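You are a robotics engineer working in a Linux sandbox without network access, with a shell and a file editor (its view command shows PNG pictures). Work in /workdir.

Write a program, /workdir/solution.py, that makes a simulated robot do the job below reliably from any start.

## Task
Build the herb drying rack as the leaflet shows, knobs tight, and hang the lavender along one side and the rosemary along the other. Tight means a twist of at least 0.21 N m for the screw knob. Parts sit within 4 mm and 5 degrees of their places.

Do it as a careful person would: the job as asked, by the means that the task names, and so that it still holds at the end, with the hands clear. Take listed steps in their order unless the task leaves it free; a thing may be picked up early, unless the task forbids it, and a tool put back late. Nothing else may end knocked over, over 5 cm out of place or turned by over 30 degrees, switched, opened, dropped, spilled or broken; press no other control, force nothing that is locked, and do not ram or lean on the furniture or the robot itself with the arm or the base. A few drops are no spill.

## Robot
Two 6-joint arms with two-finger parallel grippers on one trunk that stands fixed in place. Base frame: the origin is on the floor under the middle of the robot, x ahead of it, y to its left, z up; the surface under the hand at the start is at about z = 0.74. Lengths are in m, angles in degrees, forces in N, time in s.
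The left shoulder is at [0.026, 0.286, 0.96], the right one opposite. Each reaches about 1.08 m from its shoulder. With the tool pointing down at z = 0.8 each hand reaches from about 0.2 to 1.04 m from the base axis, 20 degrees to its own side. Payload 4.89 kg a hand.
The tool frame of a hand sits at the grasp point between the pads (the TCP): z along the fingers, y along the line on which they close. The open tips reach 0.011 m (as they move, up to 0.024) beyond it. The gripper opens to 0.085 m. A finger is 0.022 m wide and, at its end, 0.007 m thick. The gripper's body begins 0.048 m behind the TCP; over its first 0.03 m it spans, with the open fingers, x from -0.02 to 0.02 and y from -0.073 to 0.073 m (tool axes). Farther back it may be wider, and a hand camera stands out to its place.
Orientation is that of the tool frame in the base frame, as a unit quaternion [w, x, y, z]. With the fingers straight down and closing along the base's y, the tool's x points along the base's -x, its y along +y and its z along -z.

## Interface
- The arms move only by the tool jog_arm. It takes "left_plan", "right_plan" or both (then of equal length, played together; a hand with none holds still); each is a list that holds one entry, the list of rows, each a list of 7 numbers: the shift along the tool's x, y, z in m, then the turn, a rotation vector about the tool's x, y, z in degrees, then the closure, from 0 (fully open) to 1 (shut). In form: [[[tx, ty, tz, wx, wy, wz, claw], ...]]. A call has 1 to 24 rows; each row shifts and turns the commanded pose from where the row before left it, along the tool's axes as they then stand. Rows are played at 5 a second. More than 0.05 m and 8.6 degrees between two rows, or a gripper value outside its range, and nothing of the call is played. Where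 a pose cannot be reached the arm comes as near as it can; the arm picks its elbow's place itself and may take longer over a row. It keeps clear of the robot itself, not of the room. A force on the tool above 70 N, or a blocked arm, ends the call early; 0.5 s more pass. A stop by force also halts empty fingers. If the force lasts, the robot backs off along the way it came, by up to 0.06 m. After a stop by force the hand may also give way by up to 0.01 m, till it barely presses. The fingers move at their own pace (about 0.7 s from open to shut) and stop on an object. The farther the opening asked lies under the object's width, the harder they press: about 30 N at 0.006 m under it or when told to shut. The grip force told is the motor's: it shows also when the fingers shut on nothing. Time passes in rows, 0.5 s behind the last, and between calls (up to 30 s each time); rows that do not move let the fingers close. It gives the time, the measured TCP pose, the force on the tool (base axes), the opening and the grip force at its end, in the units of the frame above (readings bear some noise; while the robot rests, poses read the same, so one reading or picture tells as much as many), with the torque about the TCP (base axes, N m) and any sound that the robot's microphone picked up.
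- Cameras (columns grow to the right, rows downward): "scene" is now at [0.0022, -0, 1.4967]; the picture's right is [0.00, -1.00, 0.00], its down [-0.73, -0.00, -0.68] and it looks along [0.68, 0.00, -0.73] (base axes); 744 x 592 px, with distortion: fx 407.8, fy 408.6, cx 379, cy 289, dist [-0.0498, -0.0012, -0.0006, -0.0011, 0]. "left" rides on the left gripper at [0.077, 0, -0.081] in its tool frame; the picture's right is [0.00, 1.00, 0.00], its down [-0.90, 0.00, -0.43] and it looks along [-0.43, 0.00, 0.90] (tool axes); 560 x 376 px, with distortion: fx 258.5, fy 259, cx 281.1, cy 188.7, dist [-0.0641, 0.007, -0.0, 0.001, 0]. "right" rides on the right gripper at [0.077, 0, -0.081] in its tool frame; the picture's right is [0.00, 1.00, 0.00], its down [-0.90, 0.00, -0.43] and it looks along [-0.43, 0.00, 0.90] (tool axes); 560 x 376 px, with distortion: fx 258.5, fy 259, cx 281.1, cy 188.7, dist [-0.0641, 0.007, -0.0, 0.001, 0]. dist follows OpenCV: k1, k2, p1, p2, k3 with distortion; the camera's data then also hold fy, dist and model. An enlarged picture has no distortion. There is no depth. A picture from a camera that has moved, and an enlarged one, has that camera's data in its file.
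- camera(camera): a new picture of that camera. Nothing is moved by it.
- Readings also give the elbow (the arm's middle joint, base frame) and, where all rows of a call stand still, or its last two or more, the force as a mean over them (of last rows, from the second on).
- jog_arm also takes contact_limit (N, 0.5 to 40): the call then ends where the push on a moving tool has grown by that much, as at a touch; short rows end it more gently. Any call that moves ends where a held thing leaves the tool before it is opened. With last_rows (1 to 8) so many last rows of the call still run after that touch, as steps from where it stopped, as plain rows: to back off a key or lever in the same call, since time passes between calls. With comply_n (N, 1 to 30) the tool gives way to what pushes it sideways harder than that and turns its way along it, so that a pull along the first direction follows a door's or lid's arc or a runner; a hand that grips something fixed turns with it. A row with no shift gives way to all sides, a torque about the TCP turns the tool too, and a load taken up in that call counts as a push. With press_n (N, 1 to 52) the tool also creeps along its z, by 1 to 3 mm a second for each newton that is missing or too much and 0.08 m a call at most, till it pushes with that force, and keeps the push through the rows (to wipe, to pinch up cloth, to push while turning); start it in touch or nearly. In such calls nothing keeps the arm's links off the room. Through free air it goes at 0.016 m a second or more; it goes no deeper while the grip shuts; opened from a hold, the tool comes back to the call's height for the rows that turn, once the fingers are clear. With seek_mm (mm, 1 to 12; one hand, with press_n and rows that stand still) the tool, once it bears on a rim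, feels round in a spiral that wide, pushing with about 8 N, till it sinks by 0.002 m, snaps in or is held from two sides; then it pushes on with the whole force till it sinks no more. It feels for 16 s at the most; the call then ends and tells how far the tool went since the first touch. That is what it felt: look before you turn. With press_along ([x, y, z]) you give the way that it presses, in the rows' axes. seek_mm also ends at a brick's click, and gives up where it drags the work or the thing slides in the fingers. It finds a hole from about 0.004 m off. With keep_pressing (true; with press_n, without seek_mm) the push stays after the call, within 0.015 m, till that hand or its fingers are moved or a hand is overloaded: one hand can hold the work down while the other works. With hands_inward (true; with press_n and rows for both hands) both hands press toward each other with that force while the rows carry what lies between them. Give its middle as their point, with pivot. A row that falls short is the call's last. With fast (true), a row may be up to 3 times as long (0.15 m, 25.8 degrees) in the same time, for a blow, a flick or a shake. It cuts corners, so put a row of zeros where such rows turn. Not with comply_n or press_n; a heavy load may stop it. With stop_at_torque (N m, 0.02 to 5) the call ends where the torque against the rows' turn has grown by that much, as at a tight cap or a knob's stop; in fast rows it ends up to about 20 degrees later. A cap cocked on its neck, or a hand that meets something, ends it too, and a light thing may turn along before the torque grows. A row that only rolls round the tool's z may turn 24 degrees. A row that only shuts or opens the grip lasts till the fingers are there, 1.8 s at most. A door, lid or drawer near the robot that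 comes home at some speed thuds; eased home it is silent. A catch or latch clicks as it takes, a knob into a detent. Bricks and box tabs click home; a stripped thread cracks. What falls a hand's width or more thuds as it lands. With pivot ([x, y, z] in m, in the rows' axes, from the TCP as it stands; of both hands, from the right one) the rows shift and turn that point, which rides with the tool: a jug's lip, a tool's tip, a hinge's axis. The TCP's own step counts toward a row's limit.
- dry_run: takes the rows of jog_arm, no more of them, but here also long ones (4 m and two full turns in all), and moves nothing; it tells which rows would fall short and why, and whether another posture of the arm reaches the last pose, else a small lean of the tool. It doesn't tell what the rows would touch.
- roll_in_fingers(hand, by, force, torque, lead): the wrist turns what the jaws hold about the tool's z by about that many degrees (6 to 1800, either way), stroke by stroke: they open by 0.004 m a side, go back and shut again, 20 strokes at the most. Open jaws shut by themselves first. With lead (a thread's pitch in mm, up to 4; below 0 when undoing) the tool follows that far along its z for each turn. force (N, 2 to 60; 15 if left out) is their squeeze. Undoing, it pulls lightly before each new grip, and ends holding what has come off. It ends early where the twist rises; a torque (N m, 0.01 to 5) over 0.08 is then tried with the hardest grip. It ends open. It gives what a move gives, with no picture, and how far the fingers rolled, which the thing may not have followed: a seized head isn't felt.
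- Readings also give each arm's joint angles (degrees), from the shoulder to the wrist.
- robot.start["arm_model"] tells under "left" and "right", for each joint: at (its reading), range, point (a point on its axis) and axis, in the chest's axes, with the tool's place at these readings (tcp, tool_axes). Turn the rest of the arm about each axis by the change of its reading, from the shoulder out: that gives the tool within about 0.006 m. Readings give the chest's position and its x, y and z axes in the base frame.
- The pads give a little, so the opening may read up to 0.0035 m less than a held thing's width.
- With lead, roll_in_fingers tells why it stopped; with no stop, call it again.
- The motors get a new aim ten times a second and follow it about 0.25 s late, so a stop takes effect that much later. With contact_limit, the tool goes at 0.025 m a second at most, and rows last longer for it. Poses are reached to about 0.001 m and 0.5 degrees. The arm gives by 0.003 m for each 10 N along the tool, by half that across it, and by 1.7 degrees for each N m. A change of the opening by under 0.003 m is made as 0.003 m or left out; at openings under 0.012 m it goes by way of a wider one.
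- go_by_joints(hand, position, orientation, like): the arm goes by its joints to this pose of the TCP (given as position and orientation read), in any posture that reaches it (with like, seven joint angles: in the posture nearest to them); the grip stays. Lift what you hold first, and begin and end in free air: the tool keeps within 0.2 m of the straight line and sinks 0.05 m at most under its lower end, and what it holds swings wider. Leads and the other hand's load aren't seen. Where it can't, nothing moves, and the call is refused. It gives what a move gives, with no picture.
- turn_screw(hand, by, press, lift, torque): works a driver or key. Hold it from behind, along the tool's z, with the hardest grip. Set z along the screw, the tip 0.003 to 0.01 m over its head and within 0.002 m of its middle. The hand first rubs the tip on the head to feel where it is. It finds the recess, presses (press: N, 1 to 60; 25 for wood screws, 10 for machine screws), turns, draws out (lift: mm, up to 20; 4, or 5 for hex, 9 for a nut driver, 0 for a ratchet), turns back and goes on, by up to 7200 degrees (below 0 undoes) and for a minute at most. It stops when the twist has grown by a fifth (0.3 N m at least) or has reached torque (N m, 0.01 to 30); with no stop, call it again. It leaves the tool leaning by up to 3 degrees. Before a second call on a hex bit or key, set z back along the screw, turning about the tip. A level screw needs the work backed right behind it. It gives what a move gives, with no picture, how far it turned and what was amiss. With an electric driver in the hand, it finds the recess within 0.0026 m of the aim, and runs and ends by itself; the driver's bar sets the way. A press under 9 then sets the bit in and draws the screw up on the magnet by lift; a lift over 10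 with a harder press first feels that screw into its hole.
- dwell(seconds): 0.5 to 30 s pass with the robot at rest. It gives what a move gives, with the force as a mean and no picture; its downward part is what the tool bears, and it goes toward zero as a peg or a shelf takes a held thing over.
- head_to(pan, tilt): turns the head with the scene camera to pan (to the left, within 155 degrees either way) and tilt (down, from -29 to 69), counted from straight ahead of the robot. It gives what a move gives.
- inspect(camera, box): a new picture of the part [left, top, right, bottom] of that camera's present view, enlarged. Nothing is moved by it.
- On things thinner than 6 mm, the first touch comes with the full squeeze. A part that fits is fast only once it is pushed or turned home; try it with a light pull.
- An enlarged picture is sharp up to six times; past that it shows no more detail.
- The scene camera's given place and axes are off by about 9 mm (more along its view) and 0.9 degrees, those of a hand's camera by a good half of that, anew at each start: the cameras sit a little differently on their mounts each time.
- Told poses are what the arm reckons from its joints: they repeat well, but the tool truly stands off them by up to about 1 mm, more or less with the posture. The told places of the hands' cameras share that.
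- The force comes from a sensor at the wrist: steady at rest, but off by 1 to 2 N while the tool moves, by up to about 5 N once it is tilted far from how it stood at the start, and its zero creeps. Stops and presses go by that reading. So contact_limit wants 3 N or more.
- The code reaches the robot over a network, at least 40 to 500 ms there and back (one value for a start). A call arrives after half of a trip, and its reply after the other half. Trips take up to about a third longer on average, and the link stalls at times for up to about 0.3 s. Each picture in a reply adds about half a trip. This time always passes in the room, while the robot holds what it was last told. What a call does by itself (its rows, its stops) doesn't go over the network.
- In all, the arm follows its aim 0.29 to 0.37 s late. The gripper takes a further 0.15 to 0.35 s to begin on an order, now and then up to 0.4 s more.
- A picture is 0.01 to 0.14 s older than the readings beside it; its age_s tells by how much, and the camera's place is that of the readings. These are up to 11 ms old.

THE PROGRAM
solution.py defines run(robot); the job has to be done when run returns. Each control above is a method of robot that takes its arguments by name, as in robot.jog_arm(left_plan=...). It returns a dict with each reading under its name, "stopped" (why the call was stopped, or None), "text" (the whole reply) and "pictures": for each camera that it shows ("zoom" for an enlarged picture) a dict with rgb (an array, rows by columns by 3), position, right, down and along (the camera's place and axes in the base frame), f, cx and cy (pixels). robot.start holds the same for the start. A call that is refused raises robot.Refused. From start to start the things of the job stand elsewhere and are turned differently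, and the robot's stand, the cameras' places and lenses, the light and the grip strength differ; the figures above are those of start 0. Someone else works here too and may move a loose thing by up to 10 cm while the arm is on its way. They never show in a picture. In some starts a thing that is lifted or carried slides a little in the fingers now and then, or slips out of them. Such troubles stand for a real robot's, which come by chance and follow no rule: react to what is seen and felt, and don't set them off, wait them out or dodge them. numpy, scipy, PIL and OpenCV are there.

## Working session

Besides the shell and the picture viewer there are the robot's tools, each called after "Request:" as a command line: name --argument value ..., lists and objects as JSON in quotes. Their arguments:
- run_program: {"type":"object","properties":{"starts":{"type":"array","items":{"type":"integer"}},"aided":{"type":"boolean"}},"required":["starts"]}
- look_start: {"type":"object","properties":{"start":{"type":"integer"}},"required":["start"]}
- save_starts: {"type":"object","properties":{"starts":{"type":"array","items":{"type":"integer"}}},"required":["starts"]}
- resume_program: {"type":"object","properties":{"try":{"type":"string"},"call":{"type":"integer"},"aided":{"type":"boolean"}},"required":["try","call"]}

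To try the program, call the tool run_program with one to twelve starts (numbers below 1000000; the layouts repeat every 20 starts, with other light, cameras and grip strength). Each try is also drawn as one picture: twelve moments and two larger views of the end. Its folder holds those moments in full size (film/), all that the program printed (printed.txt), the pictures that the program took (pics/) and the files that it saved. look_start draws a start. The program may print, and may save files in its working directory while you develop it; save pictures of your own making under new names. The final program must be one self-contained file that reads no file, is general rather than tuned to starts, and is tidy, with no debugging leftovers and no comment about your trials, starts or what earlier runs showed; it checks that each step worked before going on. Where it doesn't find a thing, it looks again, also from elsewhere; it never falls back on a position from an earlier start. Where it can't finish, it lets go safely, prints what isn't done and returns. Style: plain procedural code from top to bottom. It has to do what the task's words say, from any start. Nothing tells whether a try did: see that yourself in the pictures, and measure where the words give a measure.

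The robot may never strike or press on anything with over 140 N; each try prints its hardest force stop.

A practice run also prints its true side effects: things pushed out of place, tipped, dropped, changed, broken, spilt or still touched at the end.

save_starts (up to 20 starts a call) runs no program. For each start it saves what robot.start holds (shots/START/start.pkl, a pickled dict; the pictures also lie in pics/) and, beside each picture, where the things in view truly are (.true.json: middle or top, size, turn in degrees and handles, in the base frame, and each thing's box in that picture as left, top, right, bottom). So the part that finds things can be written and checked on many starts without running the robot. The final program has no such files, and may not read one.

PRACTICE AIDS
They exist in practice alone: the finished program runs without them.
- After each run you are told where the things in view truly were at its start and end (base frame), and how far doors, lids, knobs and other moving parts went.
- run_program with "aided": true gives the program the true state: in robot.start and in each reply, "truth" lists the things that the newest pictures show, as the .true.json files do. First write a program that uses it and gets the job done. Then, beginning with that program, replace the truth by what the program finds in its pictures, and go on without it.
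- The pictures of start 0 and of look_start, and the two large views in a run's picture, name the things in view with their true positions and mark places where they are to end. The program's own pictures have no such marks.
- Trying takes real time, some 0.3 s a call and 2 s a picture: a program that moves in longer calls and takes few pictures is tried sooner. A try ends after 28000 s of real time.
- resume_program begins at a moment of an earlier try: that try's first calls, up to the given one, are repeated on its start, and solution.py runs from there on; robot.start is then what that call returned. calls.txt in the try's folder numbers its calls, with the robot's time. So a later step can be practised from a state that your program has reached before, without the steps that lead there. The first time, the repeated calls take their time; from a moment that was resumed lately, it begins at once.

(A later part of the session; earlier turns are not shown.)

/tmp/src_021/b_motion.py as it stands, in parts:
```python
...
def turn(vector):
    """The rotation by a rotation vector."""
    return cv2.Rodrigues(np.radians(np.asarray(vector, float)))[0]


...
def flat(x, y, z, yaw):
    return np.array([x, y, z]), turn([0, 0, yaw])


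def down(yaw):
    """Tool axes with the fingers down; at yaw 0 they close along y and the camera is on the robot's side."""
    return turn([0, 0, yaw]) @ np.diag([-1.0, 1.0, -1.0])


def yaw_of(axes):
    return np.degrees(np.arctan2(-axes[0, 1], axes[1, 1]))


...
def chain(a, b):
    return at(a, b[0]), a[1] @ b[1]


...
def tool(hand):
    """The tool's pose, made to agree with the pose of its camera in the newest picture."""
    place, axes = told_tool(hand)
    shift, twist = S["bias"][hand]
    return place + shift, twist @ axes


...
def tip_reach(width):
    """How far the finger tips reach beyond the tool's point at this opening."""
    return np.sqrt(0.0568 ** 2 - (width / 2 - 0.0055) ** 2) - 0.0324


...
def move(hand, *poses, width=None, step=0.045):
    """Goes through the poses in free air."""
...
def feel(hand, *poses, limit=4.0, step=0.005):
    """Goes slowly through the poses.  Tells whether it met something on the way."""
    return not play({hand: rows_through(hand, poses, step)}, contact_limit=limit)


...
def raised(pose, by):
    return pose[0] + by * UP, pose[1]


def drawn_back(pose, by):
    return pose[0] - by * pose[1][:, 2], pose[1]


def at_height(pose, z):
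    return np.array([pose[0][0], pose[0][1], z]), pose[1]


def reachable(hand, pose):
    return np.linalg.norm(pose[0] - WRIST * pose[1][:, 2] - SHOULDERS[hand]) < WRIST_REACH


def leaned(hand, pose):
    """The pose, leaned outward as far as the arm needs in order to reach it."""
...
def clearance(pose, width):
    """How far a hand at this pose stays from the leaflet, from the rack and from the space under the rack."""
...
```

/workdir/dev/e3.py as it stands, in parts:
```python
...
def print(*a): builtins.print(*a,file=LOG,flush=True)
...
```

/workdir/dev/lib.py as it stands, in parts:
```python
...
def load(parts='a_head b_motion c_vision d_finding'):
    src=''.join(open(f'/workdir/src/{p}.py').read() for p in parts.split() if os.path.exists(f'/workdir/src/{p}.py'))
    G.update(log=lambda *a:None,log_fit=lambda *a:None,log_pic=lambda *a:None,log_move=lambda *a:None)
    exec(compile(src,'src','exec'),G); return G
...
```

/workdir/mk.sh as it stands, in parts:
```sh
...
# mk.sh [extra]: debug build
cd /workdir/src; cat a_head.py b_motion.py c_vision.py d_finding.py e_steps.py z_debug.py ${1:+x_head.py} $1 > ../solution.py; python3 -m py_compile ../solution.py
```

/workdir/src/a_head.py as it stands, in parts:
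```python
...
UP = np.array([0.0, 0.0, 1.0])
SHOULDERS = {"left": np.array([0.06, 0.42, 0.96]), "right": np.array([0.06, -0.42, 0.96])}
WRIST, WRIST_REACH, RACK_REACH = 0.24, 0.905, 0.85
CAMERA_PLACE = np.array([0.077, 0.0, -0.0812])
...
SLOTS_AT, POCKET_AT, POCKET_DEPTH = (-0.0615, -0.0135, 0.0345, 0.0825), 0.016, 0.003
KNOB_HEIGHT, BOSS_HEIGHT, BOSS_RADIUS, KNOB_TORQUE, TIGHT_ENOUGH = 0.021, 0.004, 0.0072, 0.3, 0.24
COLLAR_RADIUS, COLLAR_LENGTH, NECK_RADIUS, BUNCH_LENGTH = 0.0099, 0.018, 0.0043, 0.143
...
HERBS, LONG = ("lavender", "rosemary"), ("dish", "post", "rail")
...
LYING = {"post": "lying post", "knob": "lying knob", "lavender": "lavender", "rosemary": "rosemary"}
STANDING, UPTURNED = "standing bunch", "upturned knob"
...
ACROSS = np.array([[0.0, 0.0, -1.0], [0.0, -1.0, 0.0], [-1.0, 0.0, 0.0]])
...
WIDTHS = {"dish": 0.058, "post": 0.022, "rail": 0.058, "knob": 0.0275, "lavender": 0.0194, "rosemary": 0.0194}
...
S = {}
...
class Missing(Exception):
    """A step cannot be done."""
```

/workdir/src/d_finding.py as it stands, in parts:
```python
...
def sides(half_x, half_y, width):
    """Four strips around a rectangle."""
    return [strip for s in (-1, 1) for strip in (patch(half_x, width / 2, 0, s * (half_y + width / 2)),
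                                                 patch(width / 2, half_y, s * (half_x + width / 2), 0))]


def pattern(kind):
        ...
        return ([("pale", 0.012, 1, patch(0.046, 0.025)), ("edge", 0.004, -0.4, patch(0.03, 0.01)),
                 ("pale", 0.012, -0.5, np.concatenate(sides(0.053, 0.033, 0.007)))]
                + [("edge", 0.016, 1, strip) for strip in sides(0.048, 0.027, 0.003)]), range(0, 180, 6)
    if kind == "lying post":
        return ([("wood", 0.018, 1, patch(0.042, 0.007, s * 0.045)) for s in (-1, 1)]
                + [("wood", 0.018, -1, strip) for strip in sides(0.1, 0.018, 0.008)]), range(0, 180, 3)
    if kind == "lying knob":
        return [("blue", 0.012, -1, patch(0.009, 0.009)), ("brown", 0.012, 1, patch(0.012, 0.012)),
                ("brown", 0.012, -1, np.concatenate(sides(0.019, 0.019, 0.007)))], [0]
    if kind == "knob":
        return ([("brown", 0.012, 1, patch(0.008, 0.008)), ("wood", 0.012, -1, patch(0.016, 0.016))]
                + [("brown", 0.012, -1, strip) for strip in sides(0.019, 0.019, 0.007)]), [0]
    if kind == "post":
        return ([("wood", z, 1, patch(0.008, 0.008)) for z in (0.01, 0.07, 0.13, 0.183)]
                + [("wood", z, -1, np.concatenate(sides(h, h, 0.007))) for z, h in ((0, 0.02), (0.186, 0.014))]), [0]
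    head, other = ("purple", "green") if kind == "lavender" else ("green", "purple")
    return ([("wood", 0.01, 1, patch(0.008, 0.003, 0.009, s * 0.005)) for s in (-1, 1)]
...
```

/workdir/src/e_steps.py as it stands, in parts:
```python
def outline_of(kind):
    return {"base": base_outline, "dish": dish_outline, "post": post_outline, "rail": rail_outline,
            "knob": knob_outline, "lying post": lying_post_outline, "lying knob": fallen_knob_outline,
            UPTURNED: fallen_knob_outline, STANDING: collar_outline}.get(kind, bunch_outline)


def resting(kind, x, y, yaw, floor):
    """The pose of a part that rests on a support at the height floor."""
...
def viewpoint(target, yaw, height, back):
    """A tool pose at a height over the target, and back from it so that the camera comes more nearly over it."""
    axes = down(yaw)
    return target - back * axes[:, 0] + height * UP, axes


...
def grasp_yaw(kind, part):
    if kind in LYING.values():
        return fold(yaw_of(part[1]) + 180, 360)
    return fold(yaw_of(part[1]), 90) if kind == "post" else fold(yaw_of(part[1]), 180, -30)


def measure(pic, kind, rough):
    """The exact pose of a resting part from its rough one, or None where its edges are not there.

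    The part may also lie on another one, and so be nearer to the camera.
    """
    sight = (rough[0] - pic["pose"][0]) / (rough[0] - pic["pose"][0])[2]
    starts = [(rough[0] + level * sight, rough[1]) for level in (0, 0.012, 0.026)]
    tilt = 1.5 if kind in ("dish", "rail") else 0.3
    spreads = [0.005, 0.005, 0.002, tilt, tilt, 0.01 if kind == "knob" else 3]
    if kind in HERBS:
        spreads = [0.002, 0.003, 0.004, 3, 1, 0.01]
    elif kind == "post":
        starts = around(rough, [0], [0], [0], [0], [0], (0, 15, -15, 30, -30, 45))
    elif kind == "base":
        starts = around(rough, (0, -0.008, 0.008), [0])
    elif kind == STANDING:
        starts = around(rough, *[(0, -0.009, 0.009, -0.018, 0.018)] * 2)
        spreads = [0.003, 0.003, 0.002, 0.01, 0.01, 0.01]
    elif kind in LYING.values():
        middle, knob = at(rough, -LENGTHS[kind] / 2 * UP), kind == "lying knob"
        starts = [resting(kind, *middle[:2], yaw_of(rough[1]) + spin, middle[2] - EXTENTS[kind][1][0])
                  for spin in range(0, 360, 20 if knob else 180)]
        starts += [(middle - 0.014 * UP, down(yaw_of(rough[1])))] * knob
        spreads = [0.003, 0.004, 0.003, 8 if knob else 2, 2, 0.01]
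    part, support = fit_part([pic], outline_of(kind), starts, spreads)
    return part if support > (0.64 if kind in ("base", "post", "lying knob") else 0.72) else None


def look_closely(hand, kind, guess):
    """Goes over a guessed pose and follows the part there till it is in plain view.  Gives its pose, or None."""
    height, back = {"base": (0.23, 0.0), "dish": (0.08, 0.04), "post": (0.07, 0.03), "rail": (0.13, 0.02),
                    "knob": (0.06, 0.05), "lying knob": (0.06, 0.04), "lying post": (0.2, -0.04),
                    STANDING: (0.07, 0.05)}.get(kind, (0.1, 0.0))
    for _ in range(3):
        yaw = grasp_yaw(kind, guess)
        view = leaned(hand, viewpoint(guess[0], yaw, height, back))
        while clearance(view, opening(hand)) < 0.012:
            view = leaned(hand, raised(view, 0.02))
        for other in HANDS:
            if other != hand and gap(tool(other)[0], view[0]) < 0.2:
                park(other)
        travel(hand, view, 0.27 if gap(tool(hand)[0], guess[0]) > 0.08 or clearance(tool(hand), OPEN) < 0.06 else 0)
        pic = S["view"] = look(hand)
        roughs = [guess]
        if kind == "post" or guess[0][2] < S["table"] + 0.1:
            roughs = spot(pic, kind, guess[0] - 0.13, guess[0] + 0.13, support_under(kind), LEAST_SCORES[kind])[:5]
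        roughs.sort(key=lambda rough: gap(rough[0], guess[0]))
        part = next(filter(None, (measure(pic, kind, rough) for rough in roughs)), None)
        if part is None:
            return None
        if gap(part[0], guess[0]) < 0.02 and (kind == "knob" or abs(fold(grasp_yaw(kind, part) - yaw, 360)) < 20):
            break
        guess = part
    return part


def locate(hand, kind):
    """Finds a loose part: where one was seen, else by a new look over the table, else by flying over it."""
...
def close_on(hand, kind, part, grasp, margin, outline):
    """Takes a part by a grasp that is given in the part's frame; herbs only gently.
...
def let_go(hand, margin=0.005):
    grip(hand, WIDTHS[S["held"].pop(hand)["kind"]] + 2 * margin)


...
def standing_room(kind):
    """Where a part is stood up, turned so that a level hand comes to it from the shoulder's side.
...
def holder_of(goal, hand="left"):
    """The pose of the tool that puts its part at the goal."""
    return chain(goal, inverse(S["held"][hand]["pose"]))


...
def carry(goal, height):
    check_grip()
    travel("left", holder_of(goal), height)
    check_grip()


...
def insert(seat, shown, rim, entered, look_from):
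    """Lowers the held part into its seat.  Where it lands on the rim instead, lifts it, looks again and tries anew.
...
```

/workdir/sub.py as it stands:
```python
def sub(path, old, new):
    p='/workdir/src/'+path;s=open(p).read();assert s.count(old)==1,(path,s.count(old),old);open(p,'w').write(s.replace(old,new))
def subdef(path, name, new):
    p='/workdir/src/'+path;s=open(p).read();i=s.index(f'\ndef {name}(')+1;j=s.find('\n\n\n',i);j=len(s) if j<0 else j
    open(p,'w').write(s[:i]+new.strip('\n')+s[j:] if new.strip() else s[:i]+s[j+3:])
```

```bash
cd /workdir; sed -n 431,900p src/e_steps.py
```

```text
    inside = S["held"]["left"]["pose"][0], down(0)
    S["held"]["left"].update(pose=inside, taken=inside)
    let_go("right", 0.006)
    move("right", drawn_back(S["aim"]["right"], 0.12))


def standing_room(kind):
    """Where a part is stood up, turned so that a level hand comes to it from the shoulder's side.

    A knob is too low for that hand, so it is stood on the rail, between two slots.
    """
    if kind != "knob":
        place = S["spare"] + UP * (POST_LENGTH if kind == "post" else BUNCH_LENGTH)
        return flat(*place, np.degrees(np.arctan2(*(SHOULDERS["left"] - place)[1::-1])))
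    rail = S["placed"]["rail", 0]
    x, y, _ = within(rail, SHOULDERS["left"])
    side, slant = np.sign(y), np.clip(np.degrees(np.arctan2(x, abs(y))), -25, 25)
    place = at(rail, (side * np.mean(SLOTS_AT[1:3]), side * 0.012, KNOB_HEIGHT))
    return flat(*place, yaw_of(rail[1]) + side * (90 - slant))


def stand_up(kind):
    """Takes a part that lies on its side, swings the hand up till the part is upright, and sets it down.

    A knob that stands on its head is taken by its boss, and comes to lie on its side.  Gives what it was taken as.
    """
    name, goal = LYING[kind], standing_room(kind)
    part = locate("left", name)
    tips, leans = np.array([-0.0075, 0, -0.03 if kind == "post" else -0.007]), (12, 0, 24, 36)
    becomes = STANDING if kind in HERBS else kind
    if part[1][2, 2] < -0.7:
        becomes, name, tips, leans = name, UPTURNED, (BOSS_HEIGHT - KNOB_HEIGHT + 0.001) * UP, (-90,)
        goal = resting(becomes, *goal[0][:2], yaw_of(goal[1]), goal[0][2] - KNOB_HEIGHT)
    grasps = [drawn_back((tips, turn([0, -lean, 0]) @ ACROSS @ turn([0, 0, spin])), tip_reach(WIDTHS[name]))
              for spin in (0, 180) for lean in leans]
    grasp = next((grasp for grasp in grasps if clearance(chain(part, grasp), WIDTHS[name] + 0.01) > 0
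                  and reachable("left", chain(part, grasp))), None)
    if grasp is None:
        raise Missing(f"there is no room for the hand around the {name}")
    close_on("left", name, part, grasp, 0.004, outline_of(name))
    carry(raised(goal, 0.02), 0.41)
    feel("left", holder_of(raised(goal, -0.008)), limit=3.0)
    let_go("left")
    S["seen"][becomes].insert(0, goal if name == UPTURNED else flat(*goal[0], 0))
    back = drawn_back(tool("left"), 0.06)
    move("left", back, at_height(back, S["table"] + 0.36))
    return name


def holder_of(goal, hand="left"):
    """The pose of the tool that puts its part at the goal."""
    return chain(goal, inverse(S["held"][hand]["pose"]))


def held_part(hand="left"):
    return chain(tool(hand), S["held"][hand]["pose"])


def carry(goal, height):
    check_grip()
    travel("left", holder_of(goal), height)
    check_grip()


def check_grip():
    if not holding("left"):
        raise Trouble("the part slipped out of the fingers")


def check_hold(pic):
    """Measures how the part now sits in the left hand, where it may have slid or swung, and what it hides."""
    held = S["held"]["left"]
    kind, was = held["kind"], chain(pic["tool"], held["taken"])
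    outline = held_post_outline if kind == "post" else outline_of(kind)
    swings, shift, swing = ((0, 6, -6), 0.001, 1.5) if kind in LONG else ([0], 0.0005, 0.01)
    starts = around(was, [0], [0], np.arange(0, -DEPTHS[kind], -0.004), [0], swings)
    part, support = fit_part([pic], outline, starts, [shift, 0.0004, 0.0015, 0.3, swing, 0.3])
    box = corners(*EXTENTS[kind])
    if support > 0.55:
        slight = kind == "dish" and np.abs(at(part, box) - at(was, box)).max() < 0.0022
        held["pose"] = held["taken"] if slight else chain(inverse(pic["tool"]), part)
    part = chain(pic["tool"], held["pose"])
    pic["held"] = covered(pic, [at(part, outline(within(part, pic["pose"][0]))[:, 0])])


def check_base(pic):
    """The base's pose, measured past the held part."""
    base, support = fit_part([pic], base_outline, [S["base"]], lying(0.003, 0.5))
    if support < 0.6:
        raise Trouble("the base is not where it was")
    return base


def set_down(goal, above):
    """Lowers the held part to above its goal, lines it up, and goes on till it touches.  Gives how high it then is."""
    pose, foot = holder_of(goal), -POST_LENGTH * UP * (S["held"]["left"]["kind"] == "post")
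    if not feel("left", raised(pose, above)):
        for _ in range(4):
            move("left", raised(pose, above))
            miss = (at(goal, foot) - at(held_part(), foot)) * [1, 1, 0]
            log("miss", (1e3 * miss).round(1))  #DBG
            if np.linalg.norm(miss) < 0.0006:
                break
            pose = pose[0] + 0.6 * miss, pose[1]
        feel("left", raised(S["aim"]["left"], -above + 1.5 * NOT_BORNE), limit=3.0)
    check_grip()
    log("set_down", (1e3 * (at(held_part(), foot) - at(goal, foot))).round(1))  #DBG
    return tool("left")[0][2] - pose[0][2]


def insert(seat, shown, rim, entered, look_from):
    """Lowers the held part into its seat.  Where it lands on the rim instead, lifts it, looks again and tries anew.

    seat(picture) gives the goal; shown are the points to look at; rim, entered and look_from are heights over the goal.
    """
    kind = S["held"]["left"]["kind"]
    for x, y in ((0, 0), (0, 0), (1, 0), (-1, 0), (0, 1), (0, -1)):
        whole = at(chain(tool("left"), S["held"]["left"]["taken"]), 1.1 * corners(*EXTENTS[kind]))
        pic = look("left", None if shown is None else np.r_[shown, whole])
        check_hold(pic)
        goal = seat(pic)
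        height = set_down((at(goal, (0.0012 * x, 0.0012 * y, 0)), goal[1]), rim + 0.005)
        if NOT_BORNE < height < entered:
            return goal
        move("left", raised(S["aim"]["left"], look_from - height))
    raise Trouble(f"the {kind} does not go into its seat")


def put_back(hand):
    """Puts what the hand holds where it was taken from, or else where the first dish was."""
    held, place = S["held"][hand], S["held"][hand]["from"]
    name, upright = held["kind"], abs(held["pose"][1][2, 2]) > 0.8
    if upright and name in ("post", *HERBS):
        place, name = flat(*standing_room(name)[0], 0), STANDING if name in HERBS else name
    source = holder_of(place, hand)
    travel(hand, raised(source, 0.03), 0.41 if hand == "left" else 0.28)
    feel(hand, raised(source, -0.003))
    let_go(hand)
    move(hand, leaned(hand, raised(S["aim"][hand], 0.06)))
    S["seen"][name].insert(0, place)


# ---------------------------------------------------------------------------------------------------------- the steps
# For each kind of part, one function puts it in its place, and one looks at that place from above.  The latter gives
# the pose at which the part is seen, the support of that fit, and the pose that it should have.

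def recess(base, side):
    return flat(*at(base, (side * RECESS_AT, 0, DISH_SIZE[2] - RECESS_DEPTH)), fold(yaw_of(base[1]), 180, -30))


def set_dish(side):
    carry(raised(recess(S["base"], side), 0.035), 0.26)
    insert(lambda pic: recess(check_base(pic), side), None, RECESS_DEPTH, 0.0027, 0.035)
    let_go("left")


def inspect_dish(side):
    goal = recess(S["base"], side)
    S["view"] = look_from_above(viewpoint(goal[0], yaw_of(goal[1]), 0.1, 0.02), 0.26)
    return *fit_part([S["view"]], dish_outline, [goal], [0.003, 0.003, 0.002, 2, 2, 2]), goal


def socket(base, side):
    return flat(*at(base, (side * SOCKET_AT, 0, POST_LENGTH - SOCKET_DEPTH)), fold(yaw_of(base[1]), 90))


def set_post(side):
    start, goal = S["aim"]["left"], socket(S["base"], side)
    others = [pose for (kind, _), pose in S["placed"].items() if kind == "post"] or S["seen"]["post"][:1]
    in_the_way = any(gap(place, other[0]) < 0.05 for place in np.linspace(start[0], goal[0], 30) for other in others)
    move("left", leaned("left", raised(start, 0.04)))
    carry(raised(goal, SOCKET_DEPTH + 0.018), 0.41 if in_the_way else 0.27)
    insert(lambda pic: socket(check_base(pic), side), at(goal, corners((0, 0, -0.06), (0.02, 0.02, 0.125))),
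           SOCKET_DEPTH - 0.0007, 0.012, SOCKET_DEPTH + 0.018)
    let_go("left", 0.009)


def inspect_post(side):
    goal = socket(S["base"], side)
    S["view"] = look_from_above(viewpoint(goal[0], yaw_of(goal[1]), 0.07, 0.02), 0.26,
                                at(goal, corners((0, 0, -0.03), (0.02, 0.02, 0.06))))
    return *fit_part([S["view"]], post_outline, [goal], [0.003, 0.003, 0.001, 0.5, 0.5, 2]), goal


def on_studs():
    tips = [at(S["placed"]["post", side], STUD_LENGTH * UP) for side in (-1, 1)]
    yaw = fold(np.degrees(np.arctan2(*(tips[1] - tips[0])[1::-1])), 180, -30)
    return flat(*np.mean(tips, 0) + (RAIL_SIZE[2] - STUD_LENGTH) * UP, yaw)


def set_rail(_):
    carry(raised(on_studs(), 0.045), 0.29)
    insert(lambda pic: on_studs(), None, STUD_LENGTH, 0.007, 0.045)
    let_go("left")


def inspect_rail(_):
    goal = S["placed"].get(("rail", 0)) or on_studs()
    S["view"] = look_from_above(viewpoint(goal[0], fold(yaw_of(goal[1]) + 90, 180), 0.1, 0.0), 0.29)
    starts = around(goal, [0], (0, -0.006, 0.006))
    return *fit_part([S["view"]], rail_outline, starts, [0.003, 0.003, 0.002, 1, 1, 2]), goal


def on_rail(side):
    return flat(*at(S["placed"]["rail", 0], (side * SOCKET_AT, 0, KNOB_HEIGHT)), 0)


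def set_knob(side):
    def on_stud(pic):
        rail, support = fit_part([pic], rail_end_outline(side), [S["placed"]["rail", 0]], lying(0.003, 1))
        if support < 0.4:
            raise Trouble("the rail is not where it was")
        post = flat(*at(rail, (side * SOCKET_AT, 0, -RAIL_SIZE[2])), 0)
        stud, support = fit_part([pic], stud_outline, [post], [0.0007, 0.0007, 0.0001, 0.01, 0.01, 0.01])
        return raised(stud if support > 0.6 else post, RAIL_SIZE[2] + KNOB_HEIGHT)

    goal = on_rail(side)
    if np.linalg.norm(held_part()[0] - goal[0]) > 0.009:
        carry(raised(goal, 0.04), 0.29)
        insert(on_stud, at(goal, corners((0, 0, 0.005), (0.03, 0.035, 0.04))), STUD_LENGTH - RAIL_SIZE[2] + 0.0005,
               0.009, 0.04)
    if not tighten():
        raise Trouble("the knob did not get tight")


def tighten():
    """Rolls the knob in the left hand till it is tight, then rises and unwinds the wrist.  Tells whether it is."""
    S["held"].pop("left")
    wound = S["reply"]["left_joint angles"][-1]
    for _ in range(5):
        S["reply"] = S["robot"].roll_in_fingers(hand="left", by=1800, lead=1.0, torque=KNOB_TORQUE)
        log_move("left", "roll")  #DBG
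        if S["reply"]["stopped"]:
            break
    why = S["reply"]["stopped"] or ""
    tight = "torque asked" in why or any(float(twist) > TIGHT_ENOUGH for twist in re.findall(r"([\d.]+) N m", why))
    S["aim"]["left"] = tool("left")
    set_opening("left", 0.045)
    unwind = (S["reply"]["left_joint angles"][-1] - wound) / 15
    play({"left": [[0, 0, -0.015, 0, 0, 0]] * 2 + [[0, 0, 0, 0, 0, unwind]] * 15 + [[0.0] * 6]})
    return tight


def inspect_knob(side):
    """Also measures the rail anew, which has play till the knobs are tight."""
    rail, support, _ = inspect_rail(0)
    if support > 0.5:
        S["placed"]["rail", 0] = rail
    log("rail on base", (1e3 * within(S["base"], rail[0])).round(1), round(fold(yaw_of(rail[1]) - yaw_of(S["base"][1]), 180), 2))  #DBG
    goal = on_rail(side)
    S["view"] = look_from_above(viewpoint(goal[0], 0, 0.04, 0.0), 0.26, at(goal, corners((0, 0, 0), 0.025)))
    starts = around(goal, [0], [0], (0, 0.005, 0.01))
    return *fit_part([S["view"]], knob_outline, starts, [0.0015, 0.0015, 0.002, 0.01, 0.01, 0.01]), goal


def pocket(rail, which):
    side, slot = which
    place = at(rail, (side * slot, side * POCKET_AT, COLLAR_LENGTH - POCKET_DEPTH))
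    return flat(*place, fold(yaw_of(rail[1]) + 90, 180))


def hang(which):
    """Brings the bunch's neck into the slot from the side and lowers the collar into the pocket."""
    def look_at_slot():
        pic = look("left", at(held_part(), corners((0, 0, -0.01), (0.04, 0.05, 0.015))))
        check_hold(pic)
        seen, support = fit_part([pic], rail_outline, [rail], lying(0.0015, 0.2))
        return pocket(seen if support > 0.45 else rail, which)

    def beside(distance):
        return goal[0] + distance * which[0] * rail[1][:, 1] + 0.0095 * UP, goal[1]

    rail = S["placed"]["rail", 0]
    goal, blocked = pocket(rail, which), False
    if np.linalg.norm(held_part()[0] - goal[0]) < 0.015:
        move("left", holder_of(at_height(held_part(), beside(0)[0][2])))
    else:
        carry(beside(0.04), 0.395 if gap(tool("left")[0], goal[0]) > 0.05 else 0)
        goal = look_at_slot()
        move("left", holder_of(beside(0.026)))
        blocked = feel("left", holder_of(beside(0)), limit=3.0)
    check_grip()
    if blocked or set_down(look_at_slot(), 0.007) < NOT_BORNE:
        move("left", holder_of(beside(0.04)))
        raise Trouble("the bunch does not go into its slot")
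    let_go("left", 0.004)


def inspect_bunch(which):
    goal = pocket(S["placed"]["rail", 0], which)
    set_opening("left", 0.04)
    pics = [look_from_above(viewpoint(goal[0], yaw_of(goal[1]), 0.05, back), 0.26,
                            at(goal, corners((0, 0, -0.005), (0.025, 0.025, 0.01)))) for back in (0.0, 0.06)]
    S["view"] = pics[-1]
    starts = around(goal, (0, -0.006, 0.006, -0.012, 0.012))
    return *fit_part(pics, collar_outline, starts, [0.002, 0.002, 0.002, 1, 1, 0.01]), goal


# For each kind: the two functions, and how far off its place and how much tilted the part may be seen.
STEPS = {"dish": (set_dish, inspect_dish, 0.003, 2.0), "post": (set_post, inspect_post, 0.006, 2.5),
         "rail": (set_rail, inspect_rail, 0.005, 2.0), "knob": (set_knob, inspect_knob, 0.004, 3.0),
         **{herb: (hang, inspect_bunch, 0.0028, 8.0) for herb in HERBS}}


# ------------------------------------------------------------------------------------------------------------- the job

def withdraw():
    """After something went wrong: notes where a part was lost, and has the right hand lay back what it holds."""
    for hand in HANDS:
        S["aim"][hand] = tool(hand)
        if hand in S["held"] and not holding(hand):
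            kind, lost = S["held"][hand]["kind"], held_part(hand)
            S["seen"][kind].insert(0, resting(kind, *lost[0][:2], yaw_of(lost[1]) + 180, support_under(kind)))
            if kind in HERBS and hand == "left":
                floor = S["base"][0][2] if (np.abs(within(S["base"], lost[0])) < EXTENTS["base"][1])[:2].all() else S["table"]
                S["seen"][STANDING] = [flat(*lost[0][:2], floor + BUNCH_LENGTH, yaw_of(lost[1]))]
            let_go(hand)
    if "right" in S["held"]:
        if "left" not in S["held"] and np.linalg.norm(tool("left")[0] - tool("right")[0]) < 0.2:
            move("left", drawn_back(S["aim"]["left"], 0.1))
            park("left")
        put_back("right")


def fetch(kind, attempt):
    """Gets a part upright into the left hand."""
    try:
        if kind not in HERBS:
            part = locate("left", kind)
        else:
            part = S["seen"][STANDING] and look_closely("left", STANDING, S["seen"][STANDING].pop())
            if not part:
                return take_bunch(kind)
            S["seen"][STANDING].append(part)
    except Missing:
        if kind not in LYING:
            raise
        if stand_up(kind) == UPTURNED:
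            stand_up(kind)
        raise Trouble(f"the {kind} had to be stood up first")
    if kind == "dish" and attempt in (3, 5, 7):
        shift_dish(part, 1 if attempt == 3 else -1)
        part = locate("left", kind)
    take_from_above(kind, part, attempt)
    S["seen"][STANDING].clear()
    if kind == "dish" and (S["spare"] is None or part[0][0] > S["spare"][0]):
        S["spare"] = np.r_[part[0][:2], support_under(kind)]


def install(kind, which):
    """Fetches a part, puts it in its place and looks at it there, with new attempts where something goes wrong."""
    put, inspect, far, tilted = STEPS[kind]
    looks = failures = 0
    for attempt in range(12):
        try:
            log("==", kind, which, attempt, S["reply"]["time"])  #DBG
            withdraw()
            if "left" in S["held"] and (failures > 1 or abs(S["held"]["left"]["pose"][1][2, 2]) < 0.8):
                put_back("left")
                find_base()
            if "left" not in S["held"] and looks:
                part, support, _ = inspect(which)
                looks = looks - 1 if support > 0.5 else 0
                if support > 0.5:
                    take_from_above(kind, part)
                failures = 0
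            if "left" not in S["held"]:
                fetch(kind, attempt)
            looks, failures = 2, failures + 1
            put(which)
            part, support, goal = inspect(which)
            log("confirm", kind, which, (1e3 * within(goal, part[0])).round(1), turn_between(goal[1], part[1]).round(1), round(support, 2))  #DBG
            if support > 0.5 and np.linalg.norm(part[0] - goal[0]) < far and lean_of(part[1]) < tilted:
                S["placed"][kind, which] = part
                return
            S["seen"][kind].insert(0, resting(kind, *goal[0][:2], yaw_of(goal[1]), support_under(kind)))
            raise Trouble(f"the {kind} does not sit in its place")
        except Trouble as why:
            print(f"Trying again: {why}.")
            log("TROUBLE", why)  #DBG
    raise Missing(f"a {kind} could not be put in its place")


def repeat(step):
    for _ in range(3):
        try:
            return step()
        except Trouble as why:
            print(f"Trying again: {why}.")
            log("TROUBLE", why)  #DBG
    raise Missing("the base could not be measured and brought within reach")


def build():
    repeat(get_ready)
    for _ in range(3):
        repeat(bring_base_near)
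    save_state("ready")  #DBG
    ends = sorted((-1, 1), key=lambda side: -gap(at(S["base"], (side * SOCKET_AT, 0, 0)), SHOULDERS["left"]))
    for kind in ("dish", "post"):
        for side in ends:
            install(kind, side)
        save_state(kind)  #DBG
    install("rail", 0)
    save_state("rail")  #DBG
    for side in (-1, 1):
        install("knob", side)
    save_state("knobs")  #DBG
    hang_herbs()


def hang_herbs():
    rail = S["placed"]["rail", 0]
    far = max((-1, 1), key=lambda side: gap(at(rail, (0, side * 0.05, 0)), SHOULDERS["left"]))
    for kind, side in zip(HERBS, (far, -far)):
        for slot in SLOTS_AT:
            install(kind, (side, slot))


def finish():
    """Puts down what the hands still hold and takes them away."""
    for _ in range(3):
        try:
            withdraw()
            if "left" in S["held"]:
                put_back("left")
            return park(*HANDS)
        except (Trouble, S["robot"].Refused) as why:
            print(f"Trying again: {why}.")


def run(robot):
    begin(robot)
    try:
        build()
        print("The rack is built and the herbs are hung.")
    except (Trouble, Missing, robot.Refused) as why:
        log("FAILED", why)  #DBG
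        print(f"Not finished: {why}.")
    finish()
```

```bash
cd /workdir; cat src/z_debug.py src/x_head.py src/x_exp.py; cat sub.py; cat dev/t25.py; cat dev/lg.sh; ls runs | tail -20
```

```text
import pickle, os, time
LOG = open("log.txt", "w")
np.set_printoptions(suppress=True, linewidth=200)
def log(*a):
    print(*a, file=LOG, flush=True)
def log_move(hand, options):
    r = S["reply"]; p, R = tool(hand)
    extra = [l[:110] for l in r["text"].split("\n") if not l.startswith(("left_", "right_", "time", "chest", "head", "left joints", "right joints"))]
    log(f"  t={r['time']:.0f} {hand[0]} p={(p * 1e3).round(1)} z={np.degrees(R[:2, 2]).round(1)} yaw={yaw_of(R):.1f} F={r[hand + '_wrist_force']} T={np.round(r[hand + '_wrist_torque'], 2)} w={r[hand + '_grip_width'] * 1e3:.1f} g={r[hand + '_gripper_force']:.0f}", options or "", extra or "")
def log_pic(pic):
    S["n"] = S.get("n", 0) + 1; pic["n"] = S["n"]
    d = {k: v for k, v in pic.items() if k != "rgb"}
    d["png"] = cv2.imencode(".png", pic["rgb"])[1]; d["table"] = S.get("table")
    pickle.dump(d, open(f"p{S['n']:03d}.pkl", "wb")); log(f"pic {S['n']} {pic['camera']} f={pic['f']:.0f}")
def log_fit(pics, uvs, good, seen):
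    k = 0; out = []
    for pic, uv in zip(pics, uvs):
        out.append((pic["n"], uv[:, 0].astype(np.float32), good[k:k + len(uv)], seen[k:k + len(uv)])); k += len(uv)
    with open("fits.pkl", "ab") as f: pickle.dump(out, f)
def save_state(tag):
    pickle.dump({k: v for k, v in S.items() if k not in ("robot",)}, open(f"state_{tag}.pkl", "wb"))
    log(f"STATE {tag} t={S['reply']['time']}")

def log_truth(reply):
    old = S.get("truth") or []
    t = reply.get("truth") or []
    if isinstance(t, dict): t = t.get("things", [])
    S["truth"] = t
    with open("truth.pkl", "ab") as f: pickle.dump((S.get("n", 0) + 1, S["reply"]["time"], t), f)
KIND = {"base": "base", "dish": "dish", "post": "post", "held": "post", "stud": "post", "rail": "rail", "outline": "rail", "knob": "knob", "collar": "lavender", "bunch": "lavender", "lying": "post"}
def log_job(pics, outline, starts, spreads, part, support, merit):
    name = outline.__name__; kind = KIND[name.replace("lying_", "").replace("fallen_", "").split("_")[0]]; extra = ""
    side = outline.__closure__[0].cell_contents if outline.__closure__ else None
    things = [t for t in S.get("truth") or [] if ("bunch" if kind == "lavender" else kind) in t["name"] and "centre" in t]
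    middle = at(part, EXTENTS[kind][0]); true = None
    if things:
        true = min(things, key=lambda t: np.linalg.norm(middle - t["centre"]))
        extra = f"err={(1e3 * (middle - true['centre'])).round(1)} tilt={true.get('tilt')}"
    with open("jobs.pkl", "ab") as f: pickle.dump(dict(pics=[p["n"] for p in pics], poses=[p["pose"] for p in pics], held=[p.get("held") is not None for p in pics], name=name, side=side, starts=starts, spreads=spreads, part=part, support=support, merit=merit, true=true, placed=dict(S["placed"]), kind=kind), f)
    log(f"FIT {[p['n'] for p in pics]} {name} sup={support:.2f} m={merit:.0f} at={(part[0] * 1e3).round(1)} yaw={yaw_of(part[1]):.1f} d={(1e3 * within(starts[0], part[0])).round(1)} {turn_between(starts[0][1], part[1]).round(1)} {extra}")

def restore(robot, run, tag):
    S.update(pickle.load(open(f"/workdir/runs/{run}/state_{tag}.pkl", "rb")))
    S.update(robot=robot, reply=robot.start, n=0); S["gentle"] = 0.015; S["seen"] = {**{k: [] for k in [*EXTENTS, STANDING]}, **S["seen"]}; S.setdefault("spare", None)
def show(name):
    look("scene")
    for t in S["truth"]:
        if name in t["name"] and "centre" in t:
            print(t["name"], (1e3 * within(S["base"], t["centre"])).round(), t.get("yaw"), t.get("tilt"))

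DICE = np.random.default_rng(int(time.time()))
def drop_on_way(goal, height, row):
    """Goes toward the goal and lets the part fall in the given row."""
    z = S["table"] + height; goal = holder_of(goal)
    poses = [at_height(pose, z) for pose in (S["aim"]["left"], goal) if pose[0][2] < z - 0.002]
    rows = rows_through("left", [leaned("left", pose) for pose in poses + [goal]], 0.045)[:row + 3]
    wide = 1 - (WIDTHS[S["held"]["left"]["kind"]] + 0.006) / OPEN
    S["reply"] = S["robot"].jog_arm(left_plan=[[[float(v) for v in r] + [S["claw"]["left"] if k < row else wide] for k, r in enumerate(rows)]])
    S["aim"]["left"] = tool("left"); S["claw"]["left"] = wide
    S["reply"] = S["robot"].dwell(seconds=1.0)
def odd():
    park("left"); look("scene")
    return [(t["name"].split()[-1], (1e3 * np.array(t["centre"])).round().astype(int).tolist(), t["tilt"]) for t in S["truth"] if "centre" in t and "bunch" not in t["name"] and t.get("tilt", 0) > 2]

def series(kind, n, goal, height, rows):
    for k in range(n):
        for attempt in range(9):
            try:
                log("==", kind, k, attempt); withdraw(); fetch(kind, attempt); break
            except Trouble as why:
                log("TROUBLE", why); print("  ", why)
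            except Missing as why:
                print(why); return
        else:
            print("gave up"); return
        row = int(DICE.choice(rows)); drop_on_way(goal, height, row); withdraw()
        print(kind, "tries", attempt, "row", row, odd())
def run(robot):
    restore(robot, "021_start70", "rail")
    series("knob", 12, raised(on_rail(1), 0.04), 0.29, range(2, 7))
def sub(path, old, new):
    p='/workdir/src/'+path;s=open(p).read();assert s.count(old)==1,(path,s.count(old),old);open(p,'w').write(s.replace(old,new))
def subdef(path, name, new):
    p='/workdir/src/'+path;s=open(p).read();i=s.index(f'\ndef {name}(')+1;j=s.find('\n\n\n',i);j=len(s) if j<0 else j
    open(p,'w').write(s[:i]+new.strip('\n')+s[j:] if new.strip() else s[:i]+s[j+3:])
import lib, sys, pickle, numpy as np, cv2
G = lib.load('a_head b_motion c_vision d_finding e_steps'); globals().update(G)
G["log_job"] = lambda pics, o, st, sp, part, sup, m: G.update(last=(o, part, sup, m))
run, kind = sys.argv[1:3]
G["S"].update(pickle.load(open(f"/workdir/runs/{run}/state_{sys.argv[3]}.pkl", "rb")))
tiles = []
for n in map(int, sys.argv[4:]):
    pic = lib.logged(run, n)
    for rough in spot(pic, kind, TABLE_LOW, TABLE_HIGH, support_under(kind), LEAST_SCORES[kind])[:2]:
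        measure(pic, kind, rough); o, part, sup, m = G["last"]
        print(n, (part[0] * 1e3).round(1), "yaw", round(grasp_yaw(kind, part)), "sup", round(sup, 2), "merit", round(m, 1))
        uv = project(pic, at(part, o(within(part, pic["pose"][0]))[:, 0])); c = uv.mean(0); r = max(np.ptp(uv, axis=0).max() * 0.8, 30); k = 280 / (2 * r)
        im = cv2.warpAffine(pic["rgb"][..., ::-1], np.array([[k, 0, 140 - k * c[0]], [0, k, 140 - k * c[1]]]), (280, 280), flags=cv2.INTER_CUBIC)
        for p in (uv - c) * k + 140: cv2.circle(im, tuple(int(v) for v in p), 1, (0, 255, 0), -1)
        tiles.append(im)
tiles += [0 * tiles[0]] * (-len(tiles) % 4)
cv2.imwrite("/tmp/a.png", np.vstack([np.hstack(tiles[k:k + 4]) for k in range(0, len(tiles), 4)]))
#!/bin/bash
# lg.sh run 'from' nlines [width]
awk -v a="$2" 'index($0,a){f=1} f' /workdir/runs/$1/log.txt | sed -e "s/; the commanded pose.*//" -e "s/{'contact_limit': \([0-9.]*\)}/L\1/" -e "s/stopped in row \([0-9]*\) (\(left\|right\) hand): the force on the tool changed by as much as was asked/TOUCH\1/" -e 's/_outline//' -e 's/  */ /g' | head -$3 | cut -c1-${4:-150}
019_start55
020_start56
021_start55
021_start57
021_start58
021_start63
021_start65
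021_start66
021_start67
021_start68
021_start69
021_start70
021_start71
021_start72
022_start68
023_start68
024_start68
025_start72
026_start72
027_start70
```

```bash
cd /workdir; cat runs/027_start70/printed.txt | head -30; grep -n "TROUBLE\|^==\|^spot" runs/027_start70/log.txt | cut -c1-220 | head -40
```

```text
knob tries 0 row 2 [('knob', [867, 381, 754], 180)]
knob tries 0 row 4 [('knob', [867, 410, 754], 180), ('knob', [867, 381, 754], 180)]
   the left hand fell short of its goal
   the left hand fell short of its goal
   the left hand fell short of its goal
   the left hand fell short of its goal
   the left hand fell short of its goal
   the left hand fell short of its goal
   the left hand fell short of its goal
   the left hand fell short of its goal
   the left hand fell short of its goal
gave up
1:== knob 0 0
4:spot knob [[0.999, 0.832, 0.365, 0.0], [0.99, 0.822, 0.407, 0.0], [0.13, 0.922, 0.427, 0.0], [0.117, 0.915, 0.375, 0.0], [0.172, 0.92, 0.3, 0.0]]
14:== knob 1 0
17:spot knob [[0.988, 0.822, 0.41, 0.0], [0.295, 0.865, 0.377, 0.0], [0.173, 0.91, 0.325, 0.0], [0.15, 0.915, 0.365, 0.0], [0.136, 0.912, 0.405, 0.0], [0.107, 0.885, 0.355, 0.0]]
21:spot knob [[0.996, 0.821, 0.409, 0.0], [0.304, 0.864, 0.387, 0.0], [0.123, 0.909, 0.447, 0.0], [0.117, 0.879, 0.359, 0.0], [0.113, 0.911, 0.374, 0.0], [0.102, 0.784, 0.294, 0.0]]
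31:== knob 2 0
34:spot knob [[0.25, 0.856, 0.41, 0.0], [0.186, 0.856, 0.383, 0.0], [0.167, 0.914, 0.365, 0.0], [0.165, 0.891, 0.323, 0.0], [0.164, 0.874, 0.365, 0.0]]
37:spot knob []
41:spot knob [[0.275, 0.87, 0.405, 0.0], [0.209, 0.935, 0.452, 0.0], [0.41, 0.828, -0.615, 0.0], [0.197, 0.88, 0.365, 0.0], [0.193, 0.883, 0.445, 0.0], [0.252, 1.018, -0.055, 0.0]]
44:spot knob [[0.253, 0.867, 0.392, 0.0], [0.199, 0.865, 0.417, 0.0], [0.189, 0.947, 0.437, 0.0], [0.177, 0.95, 0.362, 0.0], [0.144, 0.882, 0.365, 0.0], [0.103, 0.915, 0.365, 0.0]]
47:spot knob [[0.196, 0.905, 0.35, 0.0], [0.139, 0.905, 0.382, 0.0]]
51:spot knob [[0.238, 0.865, 0.397, 0.0], [0.441, 0.99, 0.25, 0.0], [0.385, 0.98, 0.2, 0.0], [0.158, 0.915, 0.37, 0.0], [0.154, 0.883, 0.365, 0.0], [0.221, 1.025, 0.067, 0.0]]
54:spot knob [[0.271, 0.867, 0.392, 0.0], [0.187, 0.862, 0.417, 0.0], [0.172, 0.94, 0.432, 0.0], [0.169, 0.94, 0.357, 0.0], [0.137, 0.877, 0.362, 0.0]]
57:spot knob []
60:spot knob []
64:spot knob [[0.25, 0.893, 0.455, 0.0], [0.204, 0.865, 0.39, 0.0], [0.172, 0.735, 0.37, 0.0], [0.154, 0.91, 0.43, 0.0], [0.131, 0.89, 0.37, 0.0], [0.129, 0.865, 0.417, 0.0]]
67:spot knob [[0.353, 0.867, 0.39, 0.0], [0.182, 0.905, 0.35, 0.0], [0.161, 0.862, 0.415, 0.0], [0.14, 0.905, 0.385, 0.0], [0.195, 0.97, 0.49, 0.0], [0.186, 0.97, 0.415, 0.0]]
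70:spot knob [[0.291, 0.867, 0.395, 0.0], [0.173, 0.942, 0.425, 0.0], [0.171, 0.942, 0.35, 0.0], [0.162, 0.865, 0.42, 0.0], [0.138, 0.887, 0.36, 0.0]]
73:spot knob [[0.191, 0.812, 0.405, 0.0], [0.19, 0.865, 0.375, 0.0], [0.183, 0.812, 0.33, 0.0]]
77:spot knob [[0.251, 0.895, 0.332, 0.0], [0.18, 0.868, 0.367, 0.0], [0.169, 0.893, 0.4, 0.0], [0.16, 0.905, 0.457, 0.0], [0.244, 0.703, -0.008, 0.0], [0.241, 1.025, -0.015, 0.0]]
81:spot knob [[0.27, 0.862, 0.407, 0.0], [0.188, 0.865, 0.372, 0.0], [0.294, 0.975, 0.215, 0.0], [0.116, 0.912, 0.377, 0.0], [0.21, 0.987, 0.237, 0.0], [0.193, 0.985, 0.372, 0.0]]
84:spot knob [[0.259, 0.867, 0.395, 0.0], [0.195, 0.945, 0.402, 0.0], [0.184, 0.945, 0.327, 0.0], [0.145, 0.865, 0.42, 0.0], [0.111, 0.875, 0.37, 0.0]]
87:spot knob [[0.3, 0.867, 0.392, 0.0], [0.181, 0.862, 0.417, 0.0], [0.124, 0.912, 0.36, 0.0], [0.192, 0.97, 0.435, 0.0], [0.185, 0.97, 0.36, 0.0], [0.104, 0.837, 0.277, 0.0]]
91:spot knob [[0.166, 0.933, -0.318, 0.0], [0.165, 0.748, -0.318, 0.0], [0.137, 0.968, -0.565, 0.0], [0.137, 0.943, -0.573, 0.0], [0.11, 0.97, 0.102, 0.0]]
96:spot lying knob [[0.257, 0.87, 0.405, 0.0], [0.232, 0.883, 0.357, 0.0], [0.205, 0.885, 0.447, 0.0], [0.409, 0.82, -0.61, 0.0], [0.192, 0.93, 0.455, 0.0], [0.205, 1.02, -0.055, 0.0]]
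99:TROUBLE the left hand fell short of its goal
100:== knob 2 1
106:spot knob [[0.261, 0.87, 0.407, 0.0], [0.248, 0.933, 0.455, 0.0], [0.222, 0.878, 0.365, 0.0], [0.221, 0.93, 0.377, 0.0], [0.416, 0.828, -0.615, 0.0], [0.263, 1.018, -0.055, 0.0]]
109:spot knob [[0.258, 0.867, 0.392, 0.0], [0.202, 0.865, 0.417, 0.0], [0.197, 0.947, 0.442, 0.0], [0.186, 0.95, 0.367, 0.0], [0.134, 0.877, 0.37, 0.0], [0.123, 0.915, 0.365, 0.0]]
112:spot knob [[0.174, 0.902, 0.35, 0.0], [0.149, 0.907, 0.387, 0.0]]
115:spot knob [[0.258, 0.862, 0.407, 0.0], [0.189, 0.955, 0.4, 0.0], [0.175, 0.955, 0.325, 0.0], [0.148, 0.872, 0.385, 0.0], [0.147, 0.83, 0.277, 0.0]]
119:spot knob [[0.465, 0.99, 0.25, 0.0], [0.22, 0.868, 0.395, 0.0], [0.353, 0.975, 0.205, 0.0], [0.174, 0.888, 0.375, 0.0], [0.216, 1.025, 0.067, 0.0], [0.202, 0.985, 0.095, 0.0]]
122:spot knob []
125:spot knob [[0.277, 0.867, 0.392, 0.0], [0.187, 0.865, 0.417, 0.0], [0.178, 0.947, 0.43, 0.0], [0.173, 0.95, 0.355, 0.0], [0.134, 0.882, 0.365, 0.0], [0.119, 0.915, 0.367, 0.0]]
128:spot knob []
132:spot knob [[0.187, 0.868, 0.392, 0.0], [0.17, 0.738, 0.37, 0.0], [0.158, 0.888, 0.377, 0.0], [0.151, 0.888, 0.43, 0.0], [0.151, 0.91, 0.455, 0.0], [0.126, 0.885, 0.455, 0.0]]
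135:spot knob [[0.279, 0.867, 0.392, 0.0], [0.188, 0.865, 0.417, 0.0], [0.179, 0.95, 0.43, 0.0], [0.174, 0.947, 0.352, 0.0], [0.129, 0.882, 0.365, 0.0], [0.109, 0.915, 0.367, 0.0]]
138:spot knob [[0.198, 0.812, 0.405, 0.0], [0.185, 0.812, 0.33, 0.0], [0.182, 0.867, 0.372, 0.0]]
141:spot knob [[0.334, 0.867, 0.395, 0.0], [0.196, 0.962, 0.412, 0.0], [0.185, 0.962, 0.337, 0.0], [0.137, 0.865, 0.42, 0.0], [0.133, 0.912, 0.362, 0.0], [0.154, 0.83, 0.28, 0.0]]
145:spot knob [[0.233, 0.893, 0.397, 0.0], [0.205, 0.868, 0.367, 0.0], [0.134, 0.9, 0.332, 0.0], [0.255, 0.975, -0.048, 0.0], [0.24, 0.7, -0.008, 0.0], [0.233, 1.025, -0.013, 0.0]]
```

```bash
cd /workdir; sed -n 92,100p runs/027_start70/log.txt | cut -c1-420; python3 - <<'E'
import pickle
s=pickle.load(open('/workdir/shots/0/start.pkl','rb'))
m=s['arm_model']['left']
print(type(m))
print(m if not isinstance(m,dict) else {k:(v if k!='joints' else [(j['at'],j['range']) for j in v]) for k,v in m.items()})
E
```

```text
  t=307 r p=[ 400.1 -500.4 1148.2] z=[ 0.3 -0.1] yaw=0.1 F=[-0.5, -0.9, -0.4] T=[ 0.11 -0.08  0.01] w=40.5 g=0  
  t=308 l p=[ 400.4  500.4 1149.9] z=[-0.2 -0.1] yaw=-0.3 F=[0.1, 0.0, -0.8] T=[0.   0.06 0.  ] w=37.6 g=0  
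  t=308 r p=[ 400.3 -500.4 1148.3] z=[ 0.3 -0.1] yaw=0.2 F=[-0.6, -0.6, -0.5] T=[ 0.06 -0.09  0.01] w=40.5 g=0  
pic 26 scene f=484
spot lying knob [[0.257, 0.87, 0.405, 0.0], [0.232, 0.883, 0.357, 0.0], [0.205, 0.885, 0.447, 0.0], [0.409, 0.82, -0.61, 0.0], [0.192, 0.93, 0.455, 0.0], [0.205, 1.02, -0.055, 0.0]]
  t=314 l p=[ 789.5  411.2 1019.6] z=[-0.3  0.5] yaw=-165.5 F=[0.5, -0.6, -0.8] T=[0.11 0.09 0.01] w=37.6 g=0  
  t=315 l p=[ 789.5  411.3 1019.9] z=[-0.3  0.5] yaw=-165.3 F=[-0.2, -0.6, -0.5] T=[ 0.1  -0.01  0.  ] w=37.6 g=0  ['left hand out of reach, approached as far as the arm can: row 1 (row 1: joint 6 at its end (1 is at the should']
TROUBLE the left hand fell short of its goal
== knob 2 1
<class 'dict'>
{'at': [14.46, 6.19, 0.0, 96.79, 103.0, 89.97, 14.47], 'range': [[-170.0, 170.0], [-95.0, 112.0], [0.0, 0.0], [2.0, 164.0], [-66.0, 273.0], [-170.0, 170.0], [-175.0, 175.0]], 'point': [[0.06, 0.42, 0.0], [0.0255, 0.2864, 0.0], [0.0255, 0.2864, 0.0], [0.1026, 0.4018, 0.4225], [0.4725, 0.3064, 0.3345], [0.4408, 0.1834, 0.3345], [0.5377, 0.1584, 0.2345]], 'axis': [[0.0, 0.0, -1.0], [0.2497, 0.9683, 0.0], [0.0, 0.0, 0.0], [0.2497, 0.9683, 0.0], [-0.2497, -0.9683, 0.0], [0.9683, -0.2497, 0.0004], [-0.0003, 0.0007, 1.0]], 'slides': [False, False, False, False, False, False, False], 'tcp': [0.5377, 0.1583, 0.0925], 'tool_axes': [[-1.0, -0.0002, -0.0003], [-0.0002, 1.0, -0.0007], [0.0003, -0.0007, -1.0]]}
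```

```bash
cd /workdir; python3 - <<'E'
from sub import *
sub('a_head.py','0.021, 0.004, 0.0072, 0.3, 0.24','0.021, 0.004, 0.008, 0.3, 0.24')
sub('a_head.py','WRIST, WRIST_REACH, RACK_REACH = 0.24, 0.905, 0.85','WRIST, WRIST_REACH, WRIST_YAW, RACK_REACH = 0.24, 0.905, 155, 0.85')
sub('d_finding.py','''("brown", 0.012, -1, np.concatenate(sides(0.019, 0.019, 0.007)))], [0]''','''("brown", 0.012, -1, np.concatenate(sides(0.019, 0.019, 0.007)))], [180]''')
sub('e_steps.py','(0.64 if kind in ("base", "post", "lying knob") else 0.72)','(0.64 if kind in ("base", "post") else 0.72)')
sub('e_steps.py','''        yaw = grasp_yaw(kind, guess)
        view = leaned(hand, viewpoint(guess[0], yaw, height, back))''','''        yaw = grasp_yaw(kind, guess)
        view = leaned(hand, viewpoint(guess[0], np.clip(yaw, -WRIST_YAW, WRIST_YAW), height, back))''')
subdef('e_steps.py','stand_up','''
def stand_up(kind):
    """Takes a part that lies on its side, swings the hand up till the part is upright, and sets it down.

    A knob that stands on its head is first laid on its side, and a part that lies the wrong way round for the wrist is
    first turned.  Tells whether the part now stands.
    """
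    name, goal, becomes = LYING[kind], standing_room(kind), STANDING if kind in HERBS else kind
    part = locate("left", name)
    tips, leans, spin = np.array([-0.0075, 0, -0.03 if kind == "post" else -0.007]), (12, 0, 24, 36), 0
    if part[1][2, 2] < -0.7:
        becomes, name, tips, leans = name, UPTURNED, (BOSS_HEIGHT - KNOB_HEIGHT + 0.001) * UP, (-90,)
        goal = resting(becomes, *goal[0][:2], yaw_of(goal[1]), goal[0][2] - KNOB_HEIGHT)
    elif abs(grasp_yaw(name, part)) > WRIST_YAW:
        becomes, goal, spin = name, (part[0], turn([0, 0, 60]) @ part[1]), 180
    grasps = [drawn_back((tips, turn([0, -lean, 0]) @ ACROSS @ turn([0, 0, spin])), tip_reach(WIDTHS[name]))
              for lean in leans]
    grasp = next((grasp for grasp in grasps if clearance(chain(part, grasp), WIDTHS[name] + 0.01) > 0
                  and reachable("left", chain(part, grasp))), None)
    if grasp is None:
        raise Missing(f"there is no room for the hand around the {name}")
    close_on("left", name, part, grasp, 0.004, outline_of(name))
    carry(raised(goal, 0.02), 0.41)
    feel("left", holder_of(raised(goal, -0.008)), limit=3.0)
    let_go("left")
    stands = becomes != LYING[kind]
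    S["seen"][becomes].insert(0, flat(*goal[0], 0) if stands else goal)
    back = drawn_back(tool("left"), 0.06)
    move("left", back, at_height(back, S["table"] + 0.36))
    return stands
''')
sub('e_steps.py','''        if stand_up(kind) == UPTURNED:
            stand_up(kind)
''','''        if not stand_up(kind):
            stand_up(kind)
''')
E
./mk.sh x_exp.py; python3 dev/names.py
```

```text
unused ['hang', 'inspect_bunch', 'os', 'run', 'show']
long [280, 448, 1045, 1521, 1655, 1656, 1677, 1681, 1686, 1687, 1691, 1705, 1710]
```

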